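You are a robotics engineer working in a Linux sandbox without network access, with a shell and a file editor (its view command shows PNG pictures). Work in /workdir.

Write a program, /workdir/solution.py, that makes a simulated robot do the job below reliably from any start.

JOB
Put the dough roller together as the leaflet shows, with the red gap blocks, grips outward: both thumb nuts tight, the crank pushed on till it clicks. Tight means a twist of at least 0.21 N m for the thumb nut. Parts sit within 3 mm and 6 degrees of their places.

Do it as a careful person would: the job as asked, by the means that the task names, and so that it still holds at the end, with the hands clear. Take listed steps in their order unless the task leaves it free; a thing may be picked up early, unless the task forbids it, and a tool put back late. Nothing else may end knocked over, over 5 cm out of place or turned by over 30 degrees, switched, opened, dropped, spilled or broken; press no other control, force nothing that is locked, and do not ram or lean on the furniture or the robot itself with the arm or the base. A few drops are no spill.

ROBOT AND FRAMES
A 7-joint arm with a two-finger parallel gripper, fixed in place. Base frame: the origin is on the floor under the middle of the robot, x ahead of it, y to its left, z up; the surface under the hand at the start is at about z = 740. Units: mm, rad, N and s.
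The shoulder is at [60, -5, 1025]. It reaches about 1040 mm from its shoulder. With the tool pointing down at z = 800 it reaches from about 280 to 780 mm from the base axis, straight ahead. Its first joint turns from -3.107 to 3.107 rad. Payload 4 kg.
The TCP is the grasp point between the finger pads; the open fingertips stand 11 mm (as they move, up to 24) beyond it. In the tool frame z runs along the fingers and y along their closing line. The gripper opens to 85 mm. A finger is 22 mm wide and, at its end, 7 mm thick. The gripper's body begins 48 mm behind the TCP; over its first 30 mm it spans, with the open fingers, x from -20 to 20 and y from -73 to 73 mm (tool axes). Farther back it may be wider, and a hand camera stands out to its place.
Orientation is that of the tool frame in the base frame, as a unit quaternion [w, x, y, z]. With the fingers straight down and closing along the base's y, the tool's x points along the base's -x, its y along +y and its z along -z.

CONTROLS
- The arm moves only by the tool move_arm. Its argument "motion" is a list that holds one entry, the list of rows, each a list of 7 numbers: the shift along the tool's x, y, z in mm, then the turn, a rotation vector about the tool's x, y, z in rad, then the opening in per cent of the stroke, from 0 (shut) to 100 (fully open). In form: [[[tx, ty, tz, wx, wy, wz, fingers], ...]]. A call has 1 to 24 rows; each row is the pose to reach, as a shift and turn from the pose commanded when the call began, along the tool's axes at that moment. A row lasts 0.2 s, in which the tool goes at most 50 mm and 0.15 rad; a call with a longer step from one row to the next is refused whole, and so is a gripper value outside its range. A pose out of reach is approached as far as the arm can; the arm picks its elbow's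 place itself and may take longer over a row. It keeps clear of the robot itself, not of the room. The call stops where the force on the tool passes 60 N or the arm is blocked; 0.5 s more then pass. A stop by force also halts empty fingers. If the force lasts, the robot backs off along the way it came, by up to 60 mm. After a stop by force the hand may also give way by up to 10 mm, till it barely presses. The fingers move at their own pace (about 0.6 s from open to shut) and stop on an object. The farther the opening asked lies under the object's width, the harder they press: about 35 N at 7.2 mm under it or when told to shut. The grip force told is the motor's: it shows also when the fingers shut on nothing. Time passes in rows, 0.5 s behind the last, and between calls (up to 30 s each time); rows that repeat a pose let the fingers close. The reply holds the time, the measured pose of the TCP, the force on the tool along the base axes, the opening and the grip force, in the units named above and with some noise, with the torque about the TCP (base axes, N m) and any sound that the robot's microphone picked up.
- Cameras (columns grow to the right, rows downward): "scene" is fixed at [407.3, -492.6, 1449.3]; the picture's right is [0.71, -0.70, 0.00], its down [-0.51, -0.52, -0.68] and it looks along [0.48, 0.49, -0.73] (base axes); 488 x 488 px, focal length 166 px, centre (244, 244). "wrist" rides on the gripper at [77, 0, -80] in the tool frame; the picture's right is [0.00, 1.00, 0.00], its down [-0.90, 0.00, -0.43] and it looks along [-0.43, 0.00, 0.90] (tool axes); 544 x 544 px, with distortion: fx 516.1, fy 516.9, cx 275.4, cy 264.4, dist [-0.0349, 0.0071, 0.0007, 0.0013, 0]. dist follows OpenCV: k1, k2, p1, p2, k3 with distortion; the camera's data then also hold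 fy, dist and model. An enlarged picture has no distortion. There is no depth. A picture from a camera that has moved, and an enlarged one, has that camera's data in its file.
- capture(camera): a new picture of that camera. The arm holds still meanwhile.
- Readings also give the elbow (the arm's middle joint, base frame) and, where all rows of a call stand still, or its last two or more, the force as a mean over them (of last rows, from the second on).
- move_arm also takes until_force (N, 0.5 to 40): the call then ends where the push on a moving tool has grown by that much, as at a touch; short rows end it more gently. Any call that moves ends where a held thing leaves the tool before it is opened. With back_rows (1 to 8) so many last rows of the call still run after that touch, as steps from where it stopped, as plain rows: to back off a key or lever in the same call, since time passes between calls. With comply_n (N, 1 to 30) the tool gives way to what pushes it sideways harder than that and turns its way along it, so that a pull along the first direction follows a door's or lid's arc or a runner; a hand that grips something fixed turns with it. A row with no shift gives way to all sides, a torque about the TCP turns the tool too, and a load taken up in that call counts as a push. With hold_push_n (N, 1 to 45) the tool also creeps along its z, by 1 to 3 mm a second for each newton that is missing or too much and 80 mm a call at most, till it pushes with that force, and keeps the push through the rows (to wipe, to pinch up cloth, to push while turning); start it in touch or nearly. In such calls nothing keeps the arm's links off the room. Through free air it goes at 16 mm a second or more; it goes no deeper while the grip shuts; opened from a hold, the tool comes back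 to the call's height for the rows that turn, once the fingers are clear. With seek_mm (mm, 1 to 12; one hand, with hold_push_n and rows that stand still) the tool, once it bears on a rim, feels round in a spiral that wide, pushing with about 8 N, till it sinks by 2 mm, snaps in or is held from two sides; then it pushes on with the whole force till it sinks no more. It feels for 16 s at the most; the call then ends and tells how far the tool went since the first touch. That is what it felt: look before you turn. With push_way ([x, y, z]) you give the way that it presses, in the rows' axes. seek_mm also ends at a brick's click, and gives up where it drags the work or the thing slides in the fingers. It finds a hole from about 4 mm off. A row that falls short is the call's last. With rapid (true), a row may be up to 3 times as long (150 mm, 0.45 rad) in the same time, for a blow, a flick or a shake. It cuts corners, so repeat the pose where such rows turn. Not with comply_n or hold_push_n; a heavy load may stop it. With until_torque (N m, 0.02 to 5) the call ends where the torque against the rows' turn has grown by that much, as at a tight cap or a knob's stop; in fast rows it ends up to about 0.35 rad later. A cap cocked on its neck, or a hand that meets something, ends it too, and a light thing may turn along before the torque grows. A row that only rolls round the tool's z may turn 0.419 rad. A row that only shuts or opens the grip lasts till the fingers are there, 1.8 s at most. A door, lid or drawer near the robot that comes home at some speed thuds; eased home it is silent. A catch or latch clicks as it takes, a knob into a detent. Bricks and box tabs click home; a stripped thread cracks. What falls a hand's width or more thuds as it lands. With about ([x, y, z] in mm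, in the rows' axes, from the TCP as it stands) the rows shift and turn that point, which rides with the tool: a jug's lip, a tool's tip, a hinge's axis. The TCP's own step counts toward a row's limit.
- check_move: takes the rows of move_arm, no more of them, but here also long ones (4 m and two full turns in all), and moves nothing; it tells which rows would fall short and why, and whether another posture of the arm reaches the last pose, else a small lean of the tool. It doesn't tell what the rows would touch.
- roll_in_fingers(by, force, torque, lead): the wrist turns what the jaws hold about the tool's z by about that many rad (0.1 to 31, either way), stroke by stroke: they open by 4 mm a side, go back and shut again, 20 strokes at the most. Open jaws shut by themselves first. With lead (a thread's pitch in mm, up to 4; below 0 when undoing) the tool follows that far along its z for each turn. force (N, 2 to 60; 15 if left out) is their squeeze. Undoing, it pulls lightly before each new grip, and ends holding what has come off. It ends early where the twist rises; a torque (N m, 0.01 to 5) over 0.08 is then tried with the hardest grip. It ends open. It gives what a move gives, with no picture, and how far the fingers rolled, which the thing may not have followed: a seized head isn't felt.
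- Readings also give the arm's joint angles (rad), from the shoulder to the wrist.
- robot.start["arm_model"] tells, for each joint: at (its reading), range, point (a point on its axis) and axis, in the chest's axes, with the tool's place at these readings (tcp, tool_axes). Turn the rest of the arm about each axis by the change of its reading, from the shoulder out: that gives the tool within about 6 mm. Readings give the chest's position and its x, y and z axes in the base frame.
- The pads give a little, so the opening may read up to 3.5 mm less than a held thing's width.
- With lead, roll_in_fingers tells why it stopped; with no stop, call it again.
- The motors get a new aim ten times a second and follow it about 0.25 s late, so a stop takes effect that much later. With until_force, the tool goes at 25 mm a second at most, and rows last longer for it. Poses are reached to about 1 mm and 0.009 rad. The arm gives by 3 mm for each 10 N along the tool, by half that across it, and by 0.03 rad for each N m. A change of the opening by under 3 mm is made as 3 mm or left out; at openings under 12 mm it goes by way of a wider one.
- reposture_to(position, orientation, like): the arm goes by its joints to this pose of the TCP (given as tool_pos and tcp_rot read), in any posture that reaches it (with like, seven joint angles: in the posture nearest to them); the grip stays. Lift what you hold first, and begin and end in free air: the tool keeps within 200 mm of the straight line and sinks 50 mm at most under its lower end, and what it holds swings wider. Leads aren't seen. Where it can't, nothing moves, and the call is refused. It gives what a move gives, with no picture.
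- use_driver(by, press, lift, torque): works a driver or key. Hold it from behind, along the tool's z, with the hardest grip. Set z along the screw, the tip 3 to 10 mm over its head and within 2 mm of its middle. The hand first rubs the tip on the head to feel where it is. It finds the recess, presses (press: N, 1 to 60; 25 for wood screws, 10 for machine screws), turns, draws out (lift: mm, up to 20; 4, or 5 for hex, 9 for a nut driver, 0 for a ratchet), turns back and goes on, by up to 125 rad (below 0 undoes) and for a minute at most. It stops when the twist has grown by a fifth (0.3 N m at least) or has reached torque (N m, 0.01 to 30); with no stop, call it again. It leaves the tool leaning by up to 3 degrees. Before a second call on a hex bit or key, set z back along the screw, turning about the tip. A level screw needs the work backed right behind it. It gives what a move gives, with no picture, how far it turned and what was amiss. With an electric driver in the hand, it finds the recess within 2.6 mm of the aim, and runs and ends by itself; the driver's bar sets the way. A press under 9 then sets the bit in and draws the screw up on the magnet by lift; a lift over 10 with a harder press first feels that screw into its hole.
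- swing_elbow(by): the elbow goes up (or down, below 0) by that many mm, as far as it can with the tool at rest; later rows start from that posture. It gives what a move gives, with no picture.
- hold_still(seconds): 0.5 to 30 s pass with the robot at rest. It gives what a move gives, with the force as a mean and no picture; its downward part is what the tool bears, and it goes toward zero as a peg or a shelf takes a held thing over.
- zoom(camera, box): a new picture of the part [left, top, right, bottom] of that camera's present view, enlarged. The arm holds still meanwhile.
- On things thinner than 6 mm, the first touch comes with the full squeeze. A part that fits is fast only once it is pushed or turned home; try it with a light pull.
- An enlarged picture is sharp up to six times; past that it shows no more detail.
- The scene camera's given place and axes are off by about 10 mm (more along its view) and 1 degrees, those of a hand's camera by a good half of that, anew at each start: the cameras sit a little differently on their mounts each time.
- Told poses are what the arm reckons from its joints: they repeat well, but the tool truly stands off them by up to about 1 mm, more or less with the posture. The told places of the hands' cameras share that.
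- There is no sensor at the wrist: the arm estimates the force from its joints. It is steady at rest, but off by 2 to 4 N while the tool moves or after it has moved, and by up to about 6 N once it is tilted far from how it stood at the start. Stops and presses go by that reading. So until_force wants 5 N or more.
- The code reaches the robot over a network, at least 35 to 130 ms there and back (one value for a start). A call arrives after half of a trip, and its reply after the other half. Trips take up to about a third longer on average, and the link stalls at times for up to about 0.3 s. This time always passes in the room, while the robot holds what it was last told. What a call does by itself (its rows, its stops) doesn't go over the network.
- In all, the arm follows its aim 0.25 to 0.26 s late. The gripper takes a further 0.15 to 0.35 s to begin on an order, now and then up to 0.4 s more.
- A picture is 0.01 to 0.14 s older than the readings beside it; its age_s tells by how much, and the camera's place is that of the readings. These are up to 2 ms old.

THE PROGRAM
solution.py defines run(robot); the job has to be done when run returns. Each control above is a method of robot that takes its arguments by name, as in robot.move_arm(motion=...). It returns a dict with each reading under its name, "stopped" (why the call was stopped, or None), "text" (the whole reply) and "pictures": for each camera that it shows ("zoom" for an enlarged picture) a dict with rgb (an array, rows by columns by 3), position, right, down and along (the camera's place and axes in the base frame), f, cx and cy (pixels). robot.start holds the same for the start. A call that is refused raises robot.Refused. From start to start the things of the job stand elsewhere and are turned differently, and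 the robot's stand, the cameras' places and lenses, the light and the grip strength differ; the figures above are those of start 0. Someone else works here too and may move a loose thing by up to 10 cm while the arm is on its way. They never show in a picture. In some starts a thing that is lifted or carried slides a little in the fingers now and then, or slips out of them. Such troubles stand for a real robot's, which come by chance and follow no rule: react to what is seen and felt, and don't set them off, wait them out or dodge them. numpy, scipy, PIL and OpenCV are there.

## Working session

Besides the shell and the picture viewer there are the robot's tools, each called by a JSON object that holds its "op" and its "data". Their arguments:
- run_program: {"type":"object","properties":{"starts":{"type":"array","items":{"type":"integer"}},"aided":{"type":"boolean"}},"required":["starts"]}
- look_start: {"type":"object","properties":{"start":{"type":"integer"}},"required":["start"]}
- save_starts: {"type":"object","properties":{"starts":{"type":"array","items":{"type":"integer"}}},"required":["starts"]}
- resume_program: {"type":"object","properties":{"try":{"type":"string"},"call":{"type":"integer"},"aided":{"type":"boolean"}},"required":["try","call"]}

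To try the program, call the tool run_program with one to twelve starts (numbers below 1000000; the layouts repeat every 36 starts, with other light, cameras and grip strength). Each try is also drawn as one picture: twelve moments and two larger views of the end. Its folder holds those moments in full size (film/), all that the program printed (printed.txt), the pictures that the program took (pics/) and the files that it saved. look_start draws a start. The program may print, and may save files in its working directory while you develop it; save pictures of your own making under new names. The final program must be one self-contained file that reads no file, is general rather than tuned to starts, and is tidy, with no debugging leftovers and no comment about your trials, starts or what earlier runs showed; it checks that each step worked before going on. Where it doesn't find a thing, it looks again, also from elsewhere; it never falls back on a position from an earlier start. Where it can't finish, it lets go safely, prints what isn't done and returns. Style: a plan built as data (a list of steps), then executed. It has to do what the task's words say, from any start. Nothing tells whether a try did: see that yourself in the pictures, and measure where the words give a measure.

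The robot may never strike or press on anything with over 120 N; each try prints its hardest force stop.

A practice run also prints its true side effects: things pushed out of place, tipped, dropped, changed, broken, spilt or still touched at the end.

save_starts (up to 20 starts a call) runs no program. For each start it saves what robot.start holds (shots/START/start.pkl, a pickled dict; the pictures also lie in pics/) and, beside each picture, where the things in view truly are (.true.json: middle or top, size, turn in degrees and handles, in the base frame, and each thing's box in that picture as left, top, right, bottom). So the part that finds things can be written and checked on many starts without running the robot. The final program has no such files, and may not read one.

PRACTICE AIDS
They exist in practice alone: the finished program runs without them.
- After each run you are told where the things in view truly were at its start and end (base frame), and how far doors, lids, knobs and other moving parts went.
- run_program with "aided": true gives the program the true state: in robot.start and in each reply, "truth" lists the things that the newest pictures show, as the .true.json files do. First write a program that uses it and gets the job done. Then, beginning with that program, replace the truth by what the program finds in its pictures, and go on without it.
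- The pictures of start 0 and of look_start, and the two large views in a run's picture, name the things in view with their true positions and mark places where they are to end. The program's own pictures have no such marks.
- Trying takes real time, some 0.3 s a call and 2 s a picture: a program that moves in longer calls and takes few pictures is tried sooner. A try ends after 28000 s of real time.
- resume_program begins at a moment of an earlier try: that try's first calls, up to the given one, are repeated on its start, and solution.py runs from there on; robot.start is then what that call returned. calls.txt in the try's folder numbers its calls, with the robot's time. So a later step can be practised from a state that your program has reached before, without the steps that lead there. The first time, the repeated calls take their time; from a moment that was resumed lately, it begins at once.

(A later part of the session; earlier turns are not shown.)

```bash
cd /workdir && cat src/d_search.py src/d_things.py src/e_arm.py
```

```text
# ---------------------------------------------------------------- searching pictures for a shape

BINS = 8


def edge_map(view):
    """Thin edges of a picture, and the direction of their normals in bins."""
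    dx, dy = (cv2.Sobel(view.tones, cv2.CV_32F, *order, scale=0.125) for order in ((1, 0), (0, 1)))
    xx, yy, xy = (cv2.GaussianBlur((a * b).sum(2), (0, 0), 0.7) for a, b in ((dx, dx), (dy, dy), (dx, dy)))
    way = 0.5 * np.arctan2(2 * xy, xx - yy)
    slope = np.sqrt((xx + yy + np.hypot(xx - yy, 2 * xy)) / 2)
    gx, gy = (100 * 16 * slope * f(way) for f in (np.cos, np.sin))
    edges = cv2.Canny(gx.astype(np.int16), gy.astype(np.int16), 16 * 2.2, 16 * 4.0, L2gradient=True) > 0
    return edges, way * BINS / np.pi


class Evidence:
    """What one view says for a shape's edge (by direction) or its inside at each pixel."""

    def __init__(self, view, tint, free, tolerance):
        self.view = view
        edges, way = view.edges
        maps = []
        for k in range(BINS):
            alike = edges & free & (np.abs((way - k + BINS / 2) % BINS - BINS / 2) < 1)
            near = np.exp(-0.5 * (cv2.distanceTransform((~alike).astype(np.uint8), cv2.DIST_L2, 3) / tolerance) ** 2)
            maps.append(near - 0.7 * cv2.blur(near, (int(12 * tolerance),) * 2))
        maps.append(view.tinted(tint) if tint else np.zeros_like(maps[0]))
        self.maps = (np.array(maps) * free).astype(np.float32).ravel()
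        self.free = free.ravel()

    def tally(self, shape, T, shifts):
        """Sums of evidence and counts of seen points, for edges and inside, with the shape shifted from T."""
        view = self.view
        points, tangents, bounding = shape.outline(apply(inv(T), view.eye), coarse=True)
        back = inv(view.camera)
        world = apply(T, points)
        along = view.pixels(world + tangents @ T[:3, :3].T) - view.pixels(world)
        layer = np.r_[np.round(np.arctan2(along[:, 0], -along[:, 1]) * BINS / np.pi).astype(int) % BINS,
                      np.full(len(shape.core), BINS)]
        local = apply(back @ T, np.vstack([points, shape.core])).astype(np.float32)
        moves = (shifts @ back[:3, :3].T).astype(np.float32)
        zoom = np.float32(view.f) / np.maximum(local[:, 2] + moves[:, 2:], np.float32(20))
        column, row = (np.clip((local[:, k] + moves[:, k:k + 1]) * zoom + np.float32(view.centre[k] + 0.5), 0, view.size - 1)
                       .astype(np.int32) for k in (0, 1))
        index = row * view.size + column
        weights = np.zeros((len(local), 2), np.float32)
        weights[:len(points), 0] = np.where(bounding, 1, 0.4) / max(np.where(bounding, 1, 0.4).sum(), 1)
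        weights[len(points):, 1] = 1 / len(shape.core)
        return np.array([self.maps[index + layer * view.size ** 2] @ weights, self.free[index] @ weights])


def resting(shape, up, level, yaw, place):
    """The shape with its direction `up` upward, its lowest point on that level and its middle over the place."""
    T = turn(Z, yaw) @ swing(np.asarray(up, float), Z)
    middle = apply(T, shape.middle)
    return shift(place[0] - middle[0], place[1] - middle[1], level - lowest(shape, T)) @ T


def overlaps(shape, T, others):
    """Whether a good part of the shape would lie inside another thing, or it would be one that is known already."""
    return any((other.distance(apply(inv(U) @ T, shape.core)) < 0).mean() > 0.3
               or other is shape and np.linalg.norm(apply(T, shape.middle) - apply(U, shape.middle)) < 0.8 * shape.radius
               for other, U in others)


def search(views, kind, rests, place, span, others, masks, keep):
    """The likeliest poses of a kind of thing within `span` mm of a place, outside the outlines of `masks`."""
    shape = kind.shape
    step = float(np.clip(shape.radius / 20, 1.8, 7))
    ticks = np.arange(-int(span / step), int(span / step) + 1) * step
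    shifts = np.array([(x, y, 0) for x in ticks for y in ticks])
    turns = np.linspace(0, kind.period, int(np.radians(kind.period) * shape.radius / (2.4 * step)) + 1, endpoint=False)
    views = [v for v in views if v.inside(v.pixels(place), -0.7 * (span + shape.radius) * v.scale(place))]
    evidence = [Evidence(v, kind.tint, ~v.covered(masks), max(0.8 * step * v.scale(place), 1.5)) for v in views]
    found = []
    for (up, level), yaw in itertools.product(rests, turns if evidence else ()):
        T = resting(shape, up, level, yaw, place)
        sums, seen = sum(e.tally(shape, T, shifts) for e in evidence)
        score = (sums / (seen + 0.35)) @ (1, 0.5)
        found.append((score.max(), shift(shifts[score.argmax()]) @ T))
    best = []
    for _, T in sorted(found, key=lambda entry: -entry[0]):
        new = all(np.abs(apply(T, shape.corners) - apply(U, shape.corners)).max() > 4 * step for U in best)
        if new and not overlaps(shape, T, others):
            best.append(T)
            if len(best) == keep:
                break
    return best


def search_in_hand(view, kind, held):
    """The likeliest poses of a held thing that may have slid and turned between the pads."""
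    ticks = np.arange(-18, 18.1, 1.5)
    shifts = np.array([(x, 0, z) for x in ticks for z in ticks]) @ view.tool[:3, :3].T
    pinched = view.tool @ shift(0, 0, fingertip(view.opening) - 8)
    evidence = Evidence(view, kind.tint, ~view.covered(), 1.2 * view.scale(pinched[:3, 3]))
    found = []
    for degrees in range(-36, 37, 3):
        T = pinched @ turn(Y, degrees) @ inv(pinched) @ view.tool @ held
        sums, seen = evidence.tally(kind.shape, T, shifts)
        score = (sums / (seen + 0.2)) @ (1, 0.5)
        found.append((score.max(), shift(shifts[score.argmax()]) @ T))
    return [T for _, T in sorted(found, key=lambda entry: -entry[0])[:8]]


def find_pads(views):
    """Shifts the camera on its mount till the pads lie where these views show them."""
    ticks = np.arange(-20, 21.0)
    shifts = np.array(list(itertools.product(ticks, ticks, ticks[::2])))
    score = 0
    for view in views:
        evidence, shape = Evidence(view, None, np.ones((view.size, view.size), bool), 4), pad_shape(view.opening)
        parts = np.array_split(shifts @ view.camera[:3, :3].T, 8)
        score += np.concatenate([evidence.tally(shape, view.tool, part)[0, :, 0] for part in parts])
    mount = views[0].mount
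    mount[:] = mount @ shift(-shifts[score.argmax()])
    calibrate(mount, views, reaches=(2, 1.2, 0.8, 0.6))


def merit(views, kind, T, others):
    """How well the pictures bear out the thing at this pose: by its edges, less its share of the wrong colour."""
    edges = agreement(views, kind.shape, T, others)
    if kind.tint is None:
        return edges
    points, right, seen = apply(T, kind.shape.core), 0, 0
    for view in views:
        pixels = view.pixels(points)
        column, row = pixels[view.inside(pixels) & ~view.hidden(points, others)].round().astype(int).T
        right, seen = right + view.tinted(kind.tint)[row, column].sum(), seen + len(row)
    return edges * min(0.3 + right / (seen + 0.1), 1)


def colour_overlap(view, kind, T, zone):
    """How well the thing's outline and its colour coincide within a zone of the picture."""
    tint, inside = view.tinted(kind.tint) * zone, view.silhouette(kind.shape, T) & zone
    return (tint * inside).sum() / max(np.maximum(tint, inside).sum(), 1)


def locate(views, kind, rests, place, span, others=(), masks=None, keep=5):
    """The best fitting pose of a kind of thing near a place, and its merit."""
    finds = []
    for T in search(views, kind, rests, place, span, others, others if masks is None else masks, keep):
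        showing = [v for v in views if v.inside(v.pixels(apply(T, kind.shape.corners))).any()]
        wide = np.clip(kind.shape.radius / 8, 3, 12)
        T = fit(showing, kind.shape, T, others, (wide, 0.6 * wide, 2, 1.2, 0.8), level_prior(T, 6, 8))
        pictured = np.any([v.inside(v.pixels(apply(T, kind.shape.skin))) for v in views], axis=0).mean()
        finds.append((merit(showing, kind, T, others) * min(pictured / (0.3 if kind.shape is LEAFLET else 0.8), 1), T))
    return best_of(finds)


# ---------------------------------------------------------------- kinds of things, and finding them

def ramp(value, none, full):
    return np.clip((value - none) / (full - none), 0, 1)


def green(view):
    _, warm, yellow = view.hues()
    return ramp(warm, -0.38, -0.55) * ramp(yellow, -0.55, -0.42)


def red(view):
    return ramp(view.hues()[1], 0.35, 0.6)


def blue(view):
    return ramp(view.hues()[2], -0.5, -0.65)


def brass(view):
    light, _, yellow = view.hues()
    return np.maximum(ramp(yellow, 0.3, 0.5), 0.6 * ramp(light, 0.42, 0.5))


def beech(view):
    _, warm, yellow = view.hues()
    return ramp(warm + yellow, 0.13, 0.24) * ramp(warm, 0.45, 0.35) * ramp(yellow, 0.4, 0.3)


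def grey(view):
    _, warm, yellow = view.hues()
    return ramp(yellow, -0.08, -0.2) * ramp(yellow, -0.6, -0.45) * ramp(warm, -0.5, -0.38) * ramp(warm, 0, -0.1)


def busy(view, width=2):
    return cv2.dilate(view.edges[0].astype(np.float32), np.ones((width, width), np.uint8))


def polished(view):
    return ramp(view.hues()[2], -0.08, -0.25) + 0.3 * busy(view)


def wooden(view):
    _, warm, yellow = view.hues()
    return (np.abs(warm) < 0.15) & (np.abs(yellow) < 0.12)


def paper(view):
    return ramp(view.hues()[2], -0.06, -0.14)


def tipped(rolls, pitches=(0,)):
    """A thing's directions that point up when it is rolled and pitched by these angles."""
    return [(turn(Y, pitch) @ turn(X, roll))[2, :3] for roll in rolls for pitch in pitches]


def lying(ups, levels=(TABLE, BOARD)):
    return list(itertools.product(ups, levels))


# sign: what marks likely places; tint: its colour, if that is steady; period: the turn after which it looks the same;
# rests: the usual ways it lies, as (its direction that points up, the level of its lowest point);
# askew: the directions that may point up where it has fallen on other things; sure: a merit that ends a search
Kind = namedtuple("Kind", "name shape sign tint period rests askew sure", defaults=[(), 0.46])
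BLOCK_UPS = [Z, Y, -Y, -Z, X, -X, unit([1, 0, 1.2]), unit([-1, 0, 1.2])]
ROLLER_ASKEW, FLAT_ASKEW = tipped([0], range(-50, 51, 10)), tipped(range(0, 181, 12), range(-24, 25, 12))
FEED_RESTS = lying(tipped([0, *range(42, 123, 10), 180])) + lying(tipped(range(54, 80, 10), (-20, -10, 10, 20)), [TABLE])
KINDS = {kind.name: kind for kind in (
    Kind("leaflet", LEAFLET, green, paper, 360, lying([Z], [TABLE]), sure=0.62),
    Kind("frame", FRAME, green, green, 360, lying([Z], [TABLE])),
    Kind("bridge", BRIDGE, green, green, 360, lying(tipped([0, 29, 75, 180])), FLAT_ASKEW),
    Kind("board", BOARD_SHAPE, busy, None, 180, lying([Z], [TABLE]), sure=0.7),
    Kind("cradles", CRADLES, None, None, 360, []),
    Kind("wooden roller", WOOD, beech, beech, 180, lying([Z]), ROLLER_ASKEW),
    Kind("steel roller", STEEL, grey, grey, 360, lying([Z]), ROLLER_ASKEW, 0.4),
    Kind("red block", RED, red, red, 360, lying(BLOCK_UPS), [X, -X, *tipped(range(0, 360, 30), range(-60, 61, 30))]),
    Kind("blue block", BLUE, blue, blue, 360, lying([Z, Y, -Y])),
    Kind("thumb nut", NUT, brass, brass, 360, lying(tipped([0, 45, 90, 180])), tipped(range(0, 181, 20))),
    Kind("crank", CRANK, grey, grey, 360, lying([Z, -Z]), tipped(range(0, 360, 20), range(-40, 41, 20))),
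    Kind("feed table", FEED, polished, None, 360, FEED_RESTS, FLAT_ASKEW, 0.52))}
CELL = 8
GRID = np.stack(np.meshgrid(np.arange(150, 1100, CELL), np.arange(-750, 750, CELL), [0], indexing="ij"), -1)[:, :, 0]


def from_above(views, sign, levels, others=()):
    """The views' mean of a sign over the grid's cells, at each of the levels."""
    amount, looks = 0, 0.3
    for view in views:
        free = (~view.covered(others)).astype(np.float32)
        pixels = np.vstack([view.pixels(GRID + level * Z) for level in levels]).astype(np.float32)
        amount += cv2.remap(cv2.blur(sign(view).astype(np.float32) * free, (5, 5)), pixels, None, cv2.INTER_LINEAR)
        looks += cv2.remap(free, pixels, None, cv2.INTER_LINEAR)
    return (amount / looks).reshape(len(levels), *GRID.shape[:2])


def table_top(views):
    """The grid's cells that lie well inside the table's rim."""
    wood = cv2.erode((from_above(views, wooden, [TABLE])[0] > 0.5).astype(np.uint8), np.ones((3, 3), np.uint8))
    cv2.fillConvexPoly(wood, cv2.convexHull(cv2.findNonZero(wood)), 1)
    return cv2.erode(wood, np.ones((5, 5), np.uint8)) > 0


def likely_places(views, kind, levels, others, top, count):
    """Places over the table where the views show most of the kind's sign, the likeliest first."""
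    shape = kind.shape
    layers = from_above(views, lambda v: kind.sign(v) * busy(v, 9), levels, others)
    amount = np.array([cv2.GaussianBlur(layer * (top | (shape is LEAFLET)), (0, 0), 0.4 * shape.radius / CELL) for layer in layers])
    places = []
    while len(places) < count and amount.max() > 0.005:
        layer, *cell = np.unravel_index(amount.argmax(), amount.shape)
        places.append(GRID[tuple(cell)] + levels[layer] * Z)
        amount[:, np.linalg.norm((GRID - places[-1])[..., :2], axis=2) < max(0.8 * shape.radius, 25)] = 0
    return places


def best_of(finds, enough=1):
    """The (merit, pose) of most merit, or the first with enough."""
    best = (0, None)
    for found in finds:
        best = found if found[0] > best[0] else best
        if best[0] > enough:
            break
    return best


def find(views, kind, others, top):
    """The best fitting pose of a kind of thing that lies as usual anywhere in the views, and its merit."""
    span = max(0.8 * kind.shape.radius, 20)
    places = likely_places(views, kind, [TABLE + 10 + kind.shape.high[2] / 3], others, top, 8)
    return best_of((locate(views, kind, kind.rests, place, span, others, keep=4) for place in places), kind.sure)


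def find_askew(views, kind, others, masks, top):
    """The same for a thing that may lie on others, at any height and slant."""
    shape, finds = kind.shape, []
    rises = [resting(shape, up, 0, 0, (0, 0))[2] @ np.r_[shape.middle, 1] for up in kind.askew]
    for place in likely_places(views, kind, np.arange(TABLE + 10, TABLE + 160, 8), masks, top, 2):
        levels = place[2] + np.linspace(-1, 0.5, 4) * np.clip(shape.radius / 3, 8, 20)
        rests = [(up, level - rise) for up, rise in zip(kind.askew, rises) for level in levels if level - rise > TABLE - 8]
        finds.append(locate(views, kind, rests, place, max(0.6 * shape.radius, 16), others, masks, keep=10))
    return best_of(finds)


# ---------------------------------------------------------------- the arm

SHOULDER, UPPER_ARM, FOREARM, HAND_LENGTH = np.array([60, 0, 1025]), 421, 314.3, 309.5
ARM_LENGTH, WRIST_BEND = 731, 114


class Trouble(Exception):
    """A step could not be done this time."""


def wrist_centre(tool):
    return tool[..., :3, 3] - HAND_LENGTH * tool[..., :3, 2] - SHOULDER


def reach_left(tool):
    """How much farther (mm) the arm could stretch or fold with the tool at this pose."""
    stretch = np.linalg.norm(wrist_centre(tool), axis=-1)
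    return np.minimum(ARM_LENGTH - stretch, stretch - 290)


def forearm(tool):
    """The elbow, taken to stand straight up, and the wrist."""
    centre = wrist_centre(tool)
    stretch, out = np.linalg.norm(centre, axis=-1, keepdims=True), unit(centre)
    along = np.clip((stretch ** 2 + UPPER_ARM ** 2 - FOREARM ** 2) / (2 * stretch), -UPPER_ARM, UPPER_ARM)
    return SHOULDER + along * out + np.sqrt(UPPER_ARM ** 2 - along ** 2) * unit(Z - out[..., 2:] * out), SHOULDER + centre


def reachable(tool, spare=0):
    elbow, wrist = forearm(tool)
    return (reach_left(tool) > spare) & (angle(wrist - elbow, tool[..., :3, 2]) < WRIST_BEND)


def inward_bend(tool):
    """How far (as a sine) the wrist bends the same way as the elbow; around 0 it is apt to flip."""
    elbow, wrist = forearm(tool)
    return (np.cross(unit(np.cross(Z, wrist - SHOULDER)), unit(wrist - elbow)) * tool[..., :3, 2]).sum(-1)


def lean_of(tool):
    return angle(tool[..., :3, 2], -Z)


def roll_of(tool):
    """About the last joint's angle (degrees) with the elbow up: 0 has the camera on the far side."""
    x, z = tool[..., :3, 0], tool[..., :3, 2]
    upright = x + (z - Z) * x[..., 2:] / np.maximum(1 - z[..., 2:], 1e-6)
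    return (heading(upright) - heading(wrist_centre(tool)) + 180) % 360 - 180


def tool_at(at, pointing, roll):
    tool = shift(at) @ swing(-Z, pointing)
    way = heading(np.asarray(at) - HAND_LENGTH * unit(pointing) - SHOULDER)
    return tool @ turn(Z, way + roll + 180) @ DOWN


def within_reach(tool, spare=2):
    """The pose drawn toward the shoulder, level, till the arm reaches it."""
    centre = wrist_centre(tool)
    excess = np.linalg.norm(centre[:2]) - np.sqrt(max((ARM_LENGTH - spare) ** 2 - centre[2] ** 2, 0))
    return shift(-max(excess, 0) * unit(centre * (1, 1, 0))) @ tool


def between(A, B, mm, degrees):
    """Poses from A (left out) to B in even steps of at most that size."""
    distance, turned = gap(A, B)
    count = max(1, int(np.ceil(max(distance / mm, turned / degrees))))
    return [nudged(A, offset(A, B) * k / count) for k in range(1, count + 1)]


def dense(path, mm, degrees):
    return [T for A, B in zip(path, path[1:]) for T in between(A, B, mm, degrees)]


def batches(poses, most):
    return np.array_split(poses, -(-len(poses) // most))


def sweep(start, start_roll, goal):
    """Poses some 25 mm or 10 degrees apart from start to goal, on which the last joint keeps off its ends."""
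    roll = roll_of(goal)
    if abs(roll) > 165 and roll * start_roll < 0:
        roll -= 360 * np.sign(roll)
    a, b = start[:3, 3], goal[:3, 3]
    count = int(max(abs(roll - start_roll) / 10, np.linalg.norm((b - a)[:2]) / 25, angle(start[:3, 2], goal[:3, 2]) / 10)) + 1
    return [tool_at(a + s * (b - a), (1 - s) * start[:3, 2] + s * goal[:3, 2], start_roll + s * (roll - start_roll))
            for s in np.linspace(0, 1, count + 1)]


def thinned(path, mm=1.5, degrees=1.5):
    """The path without the poses that lie on the line between those that are kept."""
    A, B = path[0], path[-1]
    whole, scale = offset(A, B), np.repeat([1 / mm, np.degrees(1) / degrees], 3)
    steps = np.array([offset(A, T) for T in path]) * scale
    shares = np.clip(steps @ (whole * scale) / max((whole * scale) @ (whole * scale), 1e-9), 0, 1)
    misses = np.linalg.norm(steps - np.outer(shares, whole * scale), axis=1)
    k = int(misses.argmax()) if misses.max() > 1 else len(path) // 2
    if len(path) < 3 or misses.max() <= 1 and gap(A, B)[1] < 90:
        return [A, B]
    return thinned(path[:k + 1], mm, degrees)[:-1] + thinned(path[k:], mm, degrees)


class Arm:
    """The robot's controls in terms of tool poses in the base frame. `aim` is the pose that rows count from."""

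    def __init__(self, robot):
        self.robot, self.asked, self.heard, self.bumps = robot, STROKE, [], []
        self.take(robot.start)

    def take(self, reply, aim=None):
        w, x, y, z = reply["tcp_rot"]
        self.tool = pose(Rotation.from_quat([x, y, z, w]).as_matrix(), reply["tool_pos"])
        self.opening, self.force = reply["gripper_width"], np.array(reply["wrist_force"])
        self.joints = np.degrees(reply["joint angles"])
        cut_short = reply["stopped"] or "commanded pose" in reply["text"] or "out of reach" in reply["text"]
        self.aim = self.tool if aim is None or cut_short else aim
        self.heard += [line for line in reply["text"].splitlines() if line.startswith("heard")]
        self.reply = reply
        return reply

    @property
    def roll(self):
        roll = roll_of(self.tool)
        return roll - 360 * np.sign(roll) * (roll * self.joints[6] < -110 ** 2)

    @property
    def twist(self):
        """How far (degrees) the upper arm or the forearm is turned about itself."""
        return np.abs(self.joints[[2, 4]]).max()

    def rows(self, poses):
        rows, last = [], np.zeros(3)
        for T in poses:
            step = inv(self.aim) @ T
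            short = rotvec(step)
            last = min(short, short - 2 * np.pi * unit(short), key=lambda w: np.linalg.norm(w - last))
            rows.append([*map(float, step[:3, 3]), *map(float, last), 100 * self.asked / STROKE])
        return [rows]

    def reaches(self, poses):
        paths = (thinned([self.aim, *poses], size, size)[1:] for size in (1.5, 4, 8, 16, 32, 64))
        try:
            reply = self.robot.check_move(motion=self.rows(next(path for path in paths if len(path) <= 24)))
        except self.robot.Refused:
            return False
        return "fall short" not in reply["text"]

    def follow(self, poses, mm=45, degrees=8, **options):
        """Moves through the poses; tells whether the arm was stopped on the way."""
        for part in batches(dense([self.aim, *poses], mm, degrees), 20):
            steps = dense([self.aim, part[0]], 48, 8.4) + list(part[1:])
            if self.take(self.robot.move_arm(motion=self.rows(steps), **options), part[-1])["stopped"]:
                return True
            if gap(self.tool, part[-1])[0] > 12:
                return True
        return False

    def go(self, *poses, mm=45):
        """Moves through free air. After a bump it notes the place and goes back a little the way it came."""
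        path = [self.aim, *dense([self.aim, *poses], 15, 3)]
        if self.follow(poses, mm):
            why = (self.reply["stopped"] or "the arm fell short").split(";")[0]
            if "held thing" not in why:
                self.bumps.append(self.tool)
                at = int(np.argmin([sum(gap(T, self.tool)) for T in path]))
                self.follow(path[max(at - 5, 0):max(at, 1)][::-1], 15)
            raise Trouble(why)
        self.aim = self.tool

    def raise_elbow(self):
        if abs(self.joints[2]) > 18:
            self.take(self.robot.swing_elbow(by=300))

    def reposture(self, tool, joints):
        """Goes by the joints to a pose, in the posture nearest to those angles, if the arm can."""
        x, y, z, w = map(float, Rotation.from_matrix(tool[:3, :3]).as_quat())
        try:
            self.take(self.robot.reposture_to(position=tool[:3, 3].tolist(), orientation=[w, x, y, z], like=joints))
        except self.robot.Refused:
            pass

    def grip(self, opening):
        self.asked = float(np.clip(opening, 0, STROKE))
        self.take(self.robot.move_arm(motion=self.rows([self.aim] * 2)), self.aim)
```

```bash
cd /workdir && cat src/f_bench.py src/g_grasps.py
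```

```text
# ---------------------------------------------------------------- what stands on the table, and ways round it

class Thing:
    """A thing that has been seen. Once it is built in, `seat` is its pose in the frame's axes.

    `fast` tells that it is screwed tight or has clicked home; a nut has been `turned` by that many rad on its stud."""

    def __init__(self, kind, T):
        self.kind, self.name, self.shape = kind, kind.name, kind.shape
        self.pose, self.seat, self.fast, self.turned = T, None, False, 0

    @property
    def middle(self):
        return apply(self.pose, self.shape.middle)


class Bench:
    """`top` marks the grid's cells on the table; the hand keeps between its `ends` (in y), where walls may stand.

    `missed` lists poses of the tool that are better not tried again: where a grasp has failed or a part was parked."""

    def __init__(self, scene_camera):
        self.things, self.top, self.ends, self.scene_camera = [], None, (-np.inf, np.inf), scene_camera
        self.missed = []

    def set_top(self, top):
        self.top, self.ends = top, (GRID[top][:, 1].min() - 20, GRID[top][:, 1].max() + 20)

    def named(self, name):
        return [thing for thing in self.things if thing.name == name]

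    @property
    def frame(self):
        return self.named("frame")[0]

    def others(self, *skip):
        return [(thing.shape, thing.pose) for thing in self.things if thing not in skip]

    def lookalikes(self, thing):
        """The other things that could be taken for this one by their colour."""
        return [(other.shape, other.pose) for other in self.things
                if other is not thing and (other.shape is LEAFLET or other.kind.tint is thing.kind.tint)]

    def place_cradles(self):
        """The cradles are fixed on that board, and that end of it, where the steel roller lies at first."""
        guesses = [board.pose @ twin for board in self.named("board") for twin in spun(Z, 180)]
        if len(guesses) == 4 and self.named("cradles"):
            cradles = self.named("cradles")[0]
            cradles.pose = min(guesses, key=lambda T: sum(gap(T, cradles.pose)))
        elif len(guesses) == 4 and self.named("steel roller"):
            middle = self.named("steel roller")[0].middle
            T = min(guesses, key=lambda T: np.linalg.norm(apply(T, STEEL_CRADLE) - middle))
            self.things.append(Thing(KINDS["cradles"], T))

    def move_frame(self, T):
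        self.frame.pose = T
        for thing in self.things:
            if thing.seat is not None:
                thing.pose = T @ thing.seat

    def room(self, shape, T, skip=(), far=12):
        """How far a shape at this pose is from the table, its ends and the things on it, up to `far` mm."""
        _, y, z = apply(T, shape.corners).T
        least = min(far, z.min() - TABLE, y.min() - self.ends[0], self.ends[1] - y.max())
        for other, U in self.others(*skip):
            if least > 0:
                least = clearance(shape, T, other, U, least)
        return least

    def hand_room(self, tool, opening, skip=(), far=12):
        """The same for the hand and the arm's links; only the fingers may touch the things to skip."""
        elbow, wrist = forearm(tool)
        links = np.vstack([np.linspace(SHOULDER, elbow, 24), np.linspace(elbow, wrist, 12)])
        least = min(self.room(WRIST, tool, (), far + 3) - 3, np.linalg.norm(links - self.scene_camera, axis=1).min() - 75)
        for leaflet in self.named("leaflet"):
            least = min(least, LEAFLET.distance(apply(inv(leaflet.pose), links)).min() - 55)
        return self.room(fingers(opening), tool, skip, least) if least > 0 else least

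    def carry_room(self, tool, opening, load, far=12):
        """The same for the hand with its load, which is None or a thing and its pose in the tool's axes."""
        if load is None:
            return self.hand_room(tool, opening, (), far)
        thing, held = load
        kept, self.things = self.things, [other for other in self.things if other is not thing]
        least = self.room(thing.shape, tool @ held, (), self.hand_room(tool, opening, (), far))
        self.things = kept
        return least

    def clear(self, path, opening, load):
        """Whether the hand and its load keep clear along a path: by 9 mm, or less where its ends are tight."""
        ends = [(T[:3, 3], self.carry_room(T, opening, load) - 1) for T in (path[0], path[-1])]
        for T in dense(path, 14, 7):
            need = min(9, *(least + 0.04 * np.linalg.norm(T[:3, 3] - at) for at, least in ends))
            if not reachable(T, -3) or self.carry_room(T, opening, load) < need:
                return False
        return True

    def hop(self, poses, floor, opening, load):
        """The poses, each at the least height over `floor` at which it and its neighbours are well clear."""
        def raised(T, z):
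            return within_reach(shift(0, 0, z - T[2, 3]) @ T)

        heights = [next((z for z in np.arange(floor, 1260, 14) if self.carry_room(raised(T, z), opening, load, 16) > 15), 1260)
                   for T in poses]
        heights = np.array([max(heights[max(k - 1, 0):k + 2]) for k in range(len(poses))])
        heights = np.minimum(np.maximum.accumulate(heights), np.maximum.accumulate(heights[::-1])[::-1])
        return [raised(T, z) for T, z in zip(poses, heights)]

    def routes(self, start, roll, goal, opening, load=None):
        """Clear ways from one pose of the tool to another, low ones first; each is a list of legs."""
        if load is None:
            straight = [start, *sweep(start, roll, goal)[1:-1], goal]
            if self.clear(straight, opening, load):
                yield [straight[1:]]

        def backed(T, along, outward):
            centre = T[:3, 3] if load is None else apply(T @ load[1], load[0].shape.middle)
            away = (centre - self.frame.middle) * (1, 1, 0) if outward else 0 * Z
            return shift(outward * unit(away) * (np.linalg.norm(away) < 170)) @ T @ shift(0, 0, -along) if T[2, 3] < 1000 else T

        lowest_end = min(start[2, 3], goal[2, 3])
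        backs = [(0, 0), *[(0, 50)] * len(self.named("frame")), (90, 0), (180, 0)]
        for floor, back in itertools.product((lowest_end + 12, max(lowest_end + 60, 980)), backs):
            first, last = backed(start, *back), backed(goal, *back)
            over = self.hop(sweep(first, roll, last), floor, opening, load)
            if over[0][2, 3] < first[2, 3]:
                over[0] = first
            if over[-1][2, 3] < last[2, 3]:
                over[-1] = last
            legs = [[first], over[:1], over[1:], [last], [goal]]
            legs = [leg for leg, before in zip(legs, [[start]] + legs) if max(gap(before[-1], leg[-1])) > 0.5]
            if self.clear([start] + sum(legs, []), opening, load):
                yield legs


# ---------------------------------------------------------------- grasps, and choosing among them

# tool: the tool's pose in the part's axes
Grasp = namedtuple("Grasp", "tool width cost")
# part: a pose of the part; it comes and goes along `way` for `mouth` mm; lean: the most that the tool may lean there;
# early: how far the part has still to slide by itself from there; floor: a level that the hand has to stay over
Spot = namedtuple("Spot", "part way mouth cost lean early floor", defaults=(Z, 20, 0, 80, 0, TABLE))
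# opening: that of the open fingers; back: where the open hand comes from or goes to
Hold = namedtuple("Hold", "cost spot tool opening back")


def pinch(point, closing, pointing, width, depth, cost=0):
    """The two grasps (camera on either side) whose fingertips stand `depth` mm beyond the point."""
    at = np.asarray(point, float) + (depth - fingertip(width)) * pointing
    return [Grasp(pose(np.c_[np.cross(y, pointing), y, pointing], at), width, cost) for y in (closing, -closing)]


def downward(axis, degrees):
    return -turn(axis, degrees)[:3, 2]


def all_round(point, closing, width, step, depths, cost, asides=(0,)):
    """Grasps on one closing line from all its sides, with the pads `asides` mm off it."""
    grasps = []
    for degrees, depth, aside in itertools.product(range(0, 360, step), depths, asides):
        pointing = turn(closing, degrees)[:3, :3] @ np.roll(closing, 1)
        grasps += pinch(point + aside * np.cross(closing, pointing), closing, pointing, width, depth, cost - depth + abs(aside))
    return grasps


def face_grasps(closing, low, high, cost):
    """Grasps on two opposite faces of a box; the less of them the pads cover, the more they cost."""
    size, middle = np.subtract(high, low), np.add(high, low) / 2
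    face = np.array(list(itertools.product(*(np.arange(0.5, s) - s / 2 for s in np.where(closing, 1, size)))))
    grasps = []
    for grasp in all_round(middle, closing, size @ closing, 15, (-2.5, 2, 6), 0, (-10, -5, 0, 5, 10)):
        x, _, z = apply(inv(grasp.tool), middle + face).T
        covered = ((np.abs(x) < 10.5) & (z < fingertip(grasp.width) - 0.5)).sum()
        if covered > 28:
            grasps.append(grasp._replace(cost=cost + 1500 / covered))
    return grasps


def roller_grasps():
    return [g for x, pitch, depth in itertools.product((0.5, -12, 13, -24, 25), range(-32, 33, 8), (10, 4))
            for g in pinch((x, 0, 0), Y, downward(Y, pitch), 36, depth, abs(x) + 4 * (10 - depth))]


def block_grasps():
    grasps = []
    for pitch, out in itertools.product(range(-20, 71, 10), (0, 3.5)):
        sin, cos = np.sin(np.radians(pitch)), np.cos(np.radians(pitch))
        z = 12 + 7 * abs(sin)
        x = 5.5 + out + (11 * cos if pitch >= 0 else (11 - (27.9 - z) * sin) / cos)
        grasps += pinch((x, 0, z), Y, downward(Y, pitch), 14, 0, 1.5 * out)
    tab = (3.4, -7, 11), (16, 7, 27.9)
    faces = [(X, (-16, -7, 11), (16, 7, 22.1), -3), (Y, *tab, 8), (Z, *tab, 14), (Y, (0, -9.9, 0.3), (3.4, 9.9, 27.9), 10),
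             (Z, (-13.2, -6, 0), (3.4, 6, 27.9), 8)]
    return grasps + [g for face in faces for g in face_grasps(*face)]


def bar_grasps(point, width, depth, rolls, pitches):
    """Grasps across a round bar that runs along x."""
    return [g for pitch, roll in itertools.product(pitches, rolls)
            for g in pinch(point, turn(X, roll)[:3, 1], turn(X, roll)[:3, :3] @ downward(Y, pitch), width, depth)]


def bridge_grasps():
    grasps = [g._replace(cost=x) for x in (0, 28)
              for g in bar_grasps((x, 0, 7), 13.8, 6, range(-180, 180, 15), range(-30, 31, 10))]
    return grasps + all_round((CHEEK_X, 0, 4), Y, 64, 15, (3,), 70)


def crank_grasps():
    grasps = [g._replace(cost=cost) for point, cost in (((15, 37, 0), 0), ((31, 37, 0), 16), ((-16, 0, 0), 90))
              for g in bar_grasps(point, 21.4, 7, range(-180, 180, 15), range(-30, 41, 10))]
    return grasps + all_round((19.3, 37, 0), X, 51.4, 15, (5,), 90) + all_round((-11, 0, 0), X, 22, 15, (5,), 90)


def nut_grasps():
    upright = [g for pitch in (0, 2, 4, 6) for g in pinch((0, 0, 11), Y, downward(Y, pitch), 29.5, 6.5, 8 * pitch)]
    on_faces = [g for depth in (-2, 3, 8) for g in pinch((0, 0, 7.5), Z, X, 15, depth, 30 - depth)]
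    on_rim = [all_round((0, 0, 10), Y, 29.5, 10, (depth,), cost, (-6, 0, 6))[::2] for depth, cost in ((3, 14), (-1.5, 50))]
    return upright + on_faces + sum(on_rim, [])


def feed_grasps():
    grasps = all_round((0, 0, 60.6), Y, 53.8, 15, (6,), 60) + all_round((0, 0, 60.6), Z, 4.8, 30, (-12,), 50)
    grasps += [g for z in (42, 28, 14) for g in all_round((SOCKET_X, 0, z), X, 8, 15, (6,), 82 - z)]
    for roll, y in itertools.product(range(-90, 91, 10), (-16, -8, 0, 8, 16)):
        sin, cos = abs(np.sin(np.radians(roll))), np.cos(np.radians(roll))
        if y * roll <= 0:
            grasps += pinch((55.5, y, 64.8 + max(8 * sin, 11 * sin - 3 * cos)), X, downward(X, roll), 4.6, 0,
                            0.1 * abs(y + 16 * np.sin(np.radians(roll))))
    return grasps


# twins: turns that leave the part as it is; parks: its directions that point up where it is put down for a new grasp
Handling = namedtuple("Handling", "grasps twins parks")
HANDLING = {
    "steel roller": Handling(roller_grasps, spun(X, 10), [Z]),
    "wooden roller": Handling(roller_grasps, [a @ b for a in spun(Z, 180) for b in spun(X, 10)], [Z]),
    "red block": Handling(block_grasps, [np.eye(4)], [Z, Y, -Y, X, -X, -Z]),
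    "bridge": Handling(bridge_grasps, spun(Z, 180), tipped([29, 90, 180])),
    "thumb nut": Handling(nut_grasps, spun(Z, 20), [Z, X, -Z]),
    "feed table": Handling(feed_grasps, spun(Z, 180), tipped([68.5, 90, 180])),
    "crank": Handling(crank_grasps, [np.eye(4)], [Z, -Z])}


@lru_cache(None)
def grasps_of(name):
    """The part's grasps in which only the pads touch it."""
    shape = KINDS[name].shape
    return [g for g in HANDLING[name].grasps() if clearance(fingers(g.width + 2), g.tool, shape, np.eye(4)) > 0.3
            and clearance(WRIST, g.tool, shape, np.eye(4)) > 3]


def strain(spot, tool):
    """A cost for poses of the tool at a spot that are hard on the arm; endless for those out of reach."""
    lean, roll = lean_of(tool), np.abs(roll_of(tool))
    able = (lean < spot.lean) & (roll < 166) & reachable(tool) & reachable(shift(spot.way * spot.mouth) @ tool)
    strains = [lean / 20, (roll - 60) / 50, (30 - reach_left(tool)) / 12, (0.35 - inward_bend(tool)) / 0.1]
    return np.where(able, spot.cost + (np.maximum(strains, 0) ** 2).sum(0), np.inf)


def best_hold(bench, thing, spots, grasp):
    """The best way to have the part in this grasp at any of the spots, or None."""
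    options = []
    for spot in spots:
        tool = spot.part @ grasp.tool
        if lean_of(tool) < spot.lean:
            missed = sum(max(gap(tool, T)) < 12 for T in bench.missed)
            options.append((float(strain(spot, tool)) + 50 * missed, spot, tool))
    best, lay = Hold(np.inf, None, None, None, None), thing.pose
    for cost, spot, tool in sorted(options, key=lambda option: option[0]):
        if cost + 2 < best.cost:
            hold = free_hold(bench, thing, spot, tool, grasp.width)
            if hold is not None and cost + hold.cost < best.cost:
                best = hold._replace(cost=cost + hold.cost)
    thing.pose = lay
    return best if best.spot else None


def free_hold(bench, thing, spot, tool, width):
    """How the hand can come to and go from the part at this spot; the cost tells how tight that is."""
    least = 8
    for out in np.linspace(0, spot.mouth, int(spot.mouth / 20) + 2):
        thing.pose = shift(spot.way * out) @ spot.part
        least = min(least, bench.hand_room(shift(spot.way * out) @ tool, width, [thing], least))
        if least < 1.2:
            return None
    thing.pose, holds = spot.part, []
    for spread, away in itertools.product((18, 9), (-tool[:3, 2], Z)):
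        room, back = least, shift(55 * away) @ tool
        for T in [tool] + between(tool, back, 19, 10):
            room = min(room, bench.hand_room(T, width + spread, [thing], room)) if room >= 1.2 else room
        if room >= 1.2 and reachable(back):
            holds.append(Hold(16 / room + (18 - spread) / 3, spot, tool, width + spread, back))
            if room == least:
                break
    return min(holds, key=lambda hold: hold.cost, default=None)


def best_grasp(bench, thing, spot):
    """The best grasp on the part at this spot, and its hold."""
    spots = twinned(thing, [spot])
    options = [(grasp, hold) for grasp in grasps_of(thing.name) if (hold := best_hold(bench, thing, spots, grasp))]
    if not options:
        raise Trouble(f"the hand can't get at the {thing.name}")
    return min(options, key=lambda option: option[0].cost / 2 + option[1].cost)


def pushes(bench, crank, degrees):
    """Clear paths of the tool, the handiest first, on which the shut fingertips push the crank's handle so far round."""
    def clear(tool, T):
        crank.pose = T
        room, crank.pose = bench.hand_room(tool, 0), lay
        return room > 3

    lay, side, tips, options = crank.pose, np.sign(degrees), pad_shape(0).corners, []
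    arc = [lay @ turn(X, part) for part in np.linspace(-20 * side, degrees, 9)]
    for x, push in itertools.product((24, 38), (side * Z, unit([0, 0.7, side]))):
        touched, forward = [apply(T, (x, 37, 0) - 10.7 * push) for T in arc], arc[-1][:3, :3] @ push
        ahead = [lay, lay, *(T @ shift(10 * push) for T in arc[1:-1]), arc[-1] @ shift(4 * push), arc[-1]]
        for lean, way, roll in itertools.product(range(8, 70, 12), range(0, 360, 20), range(-150, 151, 30)):
            tool = tool_at(touched[-1], turn(Z, way)[:3, :3] @ downward(Y, lean), roll)
            if tool[:3, 2] @ forward > 0:
                tip = max(apply(tool, tips), key=forward.dot)
                path = [shift(point - tip) @ tool for point in touched]
                path = [path[0] @ shift(0, 0, -25), *path, shift(-10 * forward) @ path[-1] @ shift(0, 0, -25)]
                options.append((strain(Spot(lay), np.array(path)).max() + x / 8 + 6 * push[1], path, ahead))
    for cost, path, ahead in sorted(options, key=lambda option: option[0]):
        if np.isfinite(cost) and all(map(clear, path[::-1], ahead[::-1])):
            yield path


def ways_out(bench, thing):
    """Spots for the part as it lies: straight up if it comes free that way, else to the sides where it does."""
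    def spot(way):
        for out in range(5, 170, 5):
            room = bench.room(thing.shape, shift(way * out) @ thing.pose, [thing])
            if room < least:
                return []
            if room > 7 and out >= 20:
                return [Spot(thing.pose, way, out, out / 20)]
        return []

    least = min(bench.room(thing.shape, thing.pose, [thing]), 0) - 1.5
    sides = [turn(Z, yaw)[:3, :3] @ unit([1, 0, rise]) for yaw in range(0, 360, 30) for rise in (2, 0.7, 0.15)]
    return spot(Z) or sorted(sum(map(spot, sides), []), key=lambda s: s.mouth)[:6] or [Spot(thing.pose, Z, 80)]


def parking_spots(bench, thing):
    """Spots in free, handy places of the table where the part could be put down."""
    shape, handling = thing.shape, HANDLING[thing.name]
    cells = GRID[::3, ::3][cv2.erode(bench.top.astype(np.uint8), np.ones((15, 15), np.uint8))[::3, ::3] > 0]
    places = []
    for level in (TABLE, BOARD):
        points = cells + (level + 14) * Z
        free = np.minimum(np.abs(points[:, 1:2] - bench.ends).min(1) - 50, 130)
        edge = np.full(len(points), -1e3)
        for other in bench.things:
            local = apply(inv(other.pose), points)
            if other.name == "board":
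                edge = np.maximum(edge, (BOARD_SHAPE.high - np.abs(local))[:, :2].min(1))
            elif other is not thing:
                free = np.minimum(free, other.shape.distance(local))
        edge *= 1 if level == BOARD else -1
        out = np.linalg.norm((points - SHOULDER)[:, :2], axis=1)
        score = free - 0.3 * np.abs(out - 520) - 0.08 * np.linalg.norm(points - thing.middle, axis=1)
        fits = (free > shape.radius + 12) & (edge > shape.radius + 6)
        places += [(s, p, level) for s, p in zip(score[fits], points[fits])]
    chosen = []
    for _, point, level in sorted(places, key=lambda place: -place[0]):
        if len(chosen) < 3 and all(np.linalg.norm(point - other) > 110 for other, _ in chosen):
            chosen.append((point, level))
    return [Spot(resting(shape, up, level + 2, yaw, point), early=2, floor=level) for point, level in chosen
            for up in handling.parks for yaw in range(0, 360, 360 if shape is NUT and up[2] else 40)]


def twinned(thing, spots):
    return [spot._replace(part=spot.part @ twin) for spot in spots for twin in HANDLING[thing.name].twins]


class Planner:
    """Finds the cheapest chain of carries that takes a part to its seat, by way of the table if need be.

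    `costs` has a row for each site (where the part lies, its seat, places to park it) and a column for each grasp.
    An entry is a hopeful guess till a chain needs it; then its hold is worked out and kept in `holds`."""

    def __init__(self, bench, thing, seats):
        self.bench, self.thing, self.grasps, self.holds = bench, thing, grasps_of(thing.name), {}
        sites = [ways_out(bench, thing), seats, *([spot] for spot in parking_spots(bench, thing))]
        self.sites = [twinned(thing, spots) for spots in sites]
        tools = np.array([g.tool for g in self.grasps])
        hands = np.array([apply(g.tool, np.vstack([fingers(g.width).corners, WRIST.corners])) for g in self.grasps])

        def guess(spot):
            room = np.minimum((hands @ spot.part[2, :3]).min(1) + spot.part[2, 3] - spot.floor, 8)
            return np.where(room < 1.2, np.inf, strain(spot, spot.part @ tools) + 16 / np.maximum(room, 1))

        self.costs = np.array([np.min([guess(spot) for spot in spots], 0) for spots in self.sites])
        self.costs += [g.cost / 2 for g in self.grasps]

    def cheapest_chain(self):
        """Pairs of site and grasp, two for each carry."""
        left = np.where(np.arange(len(self.sites)) == 1, 0, np.inf)
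        for _ in range(4):
            onward = (self.costs[1:] + left[1:, None]).min(0)
            left = np.minimum(left, (self.costs + onward).min(1) + 30)
        chain, site = [], 0
        while site != 1 and np.isfinite(left[site]):
            number = int((self.costs[site] + onward).argmin())
            chain += [(site, number), (1 + int((self.costs[1:, number] + left[1:]).argmin()), number)]
            site = chain[-1][0]
        return chain

    def first_carry(self):
        """The first two pairs of the cheapest chain that can be done; none if there is no such chain."""
        while True:
            chain = self.cheapest_chain()
            unknown = next((pair for pair in chain if pair not in self.holds), None)
            if unknown is None:
                return chain[:2]
            grasp = self.grasps[unknown[1]]
            hold = self.holds[unknown] = best_hold(self.bench, self.thing, self.sites[unknown[0]], grasp)
            self.costs[unknown] = np.inf if hold is None else hold.cost + grasp.cost / 2
```

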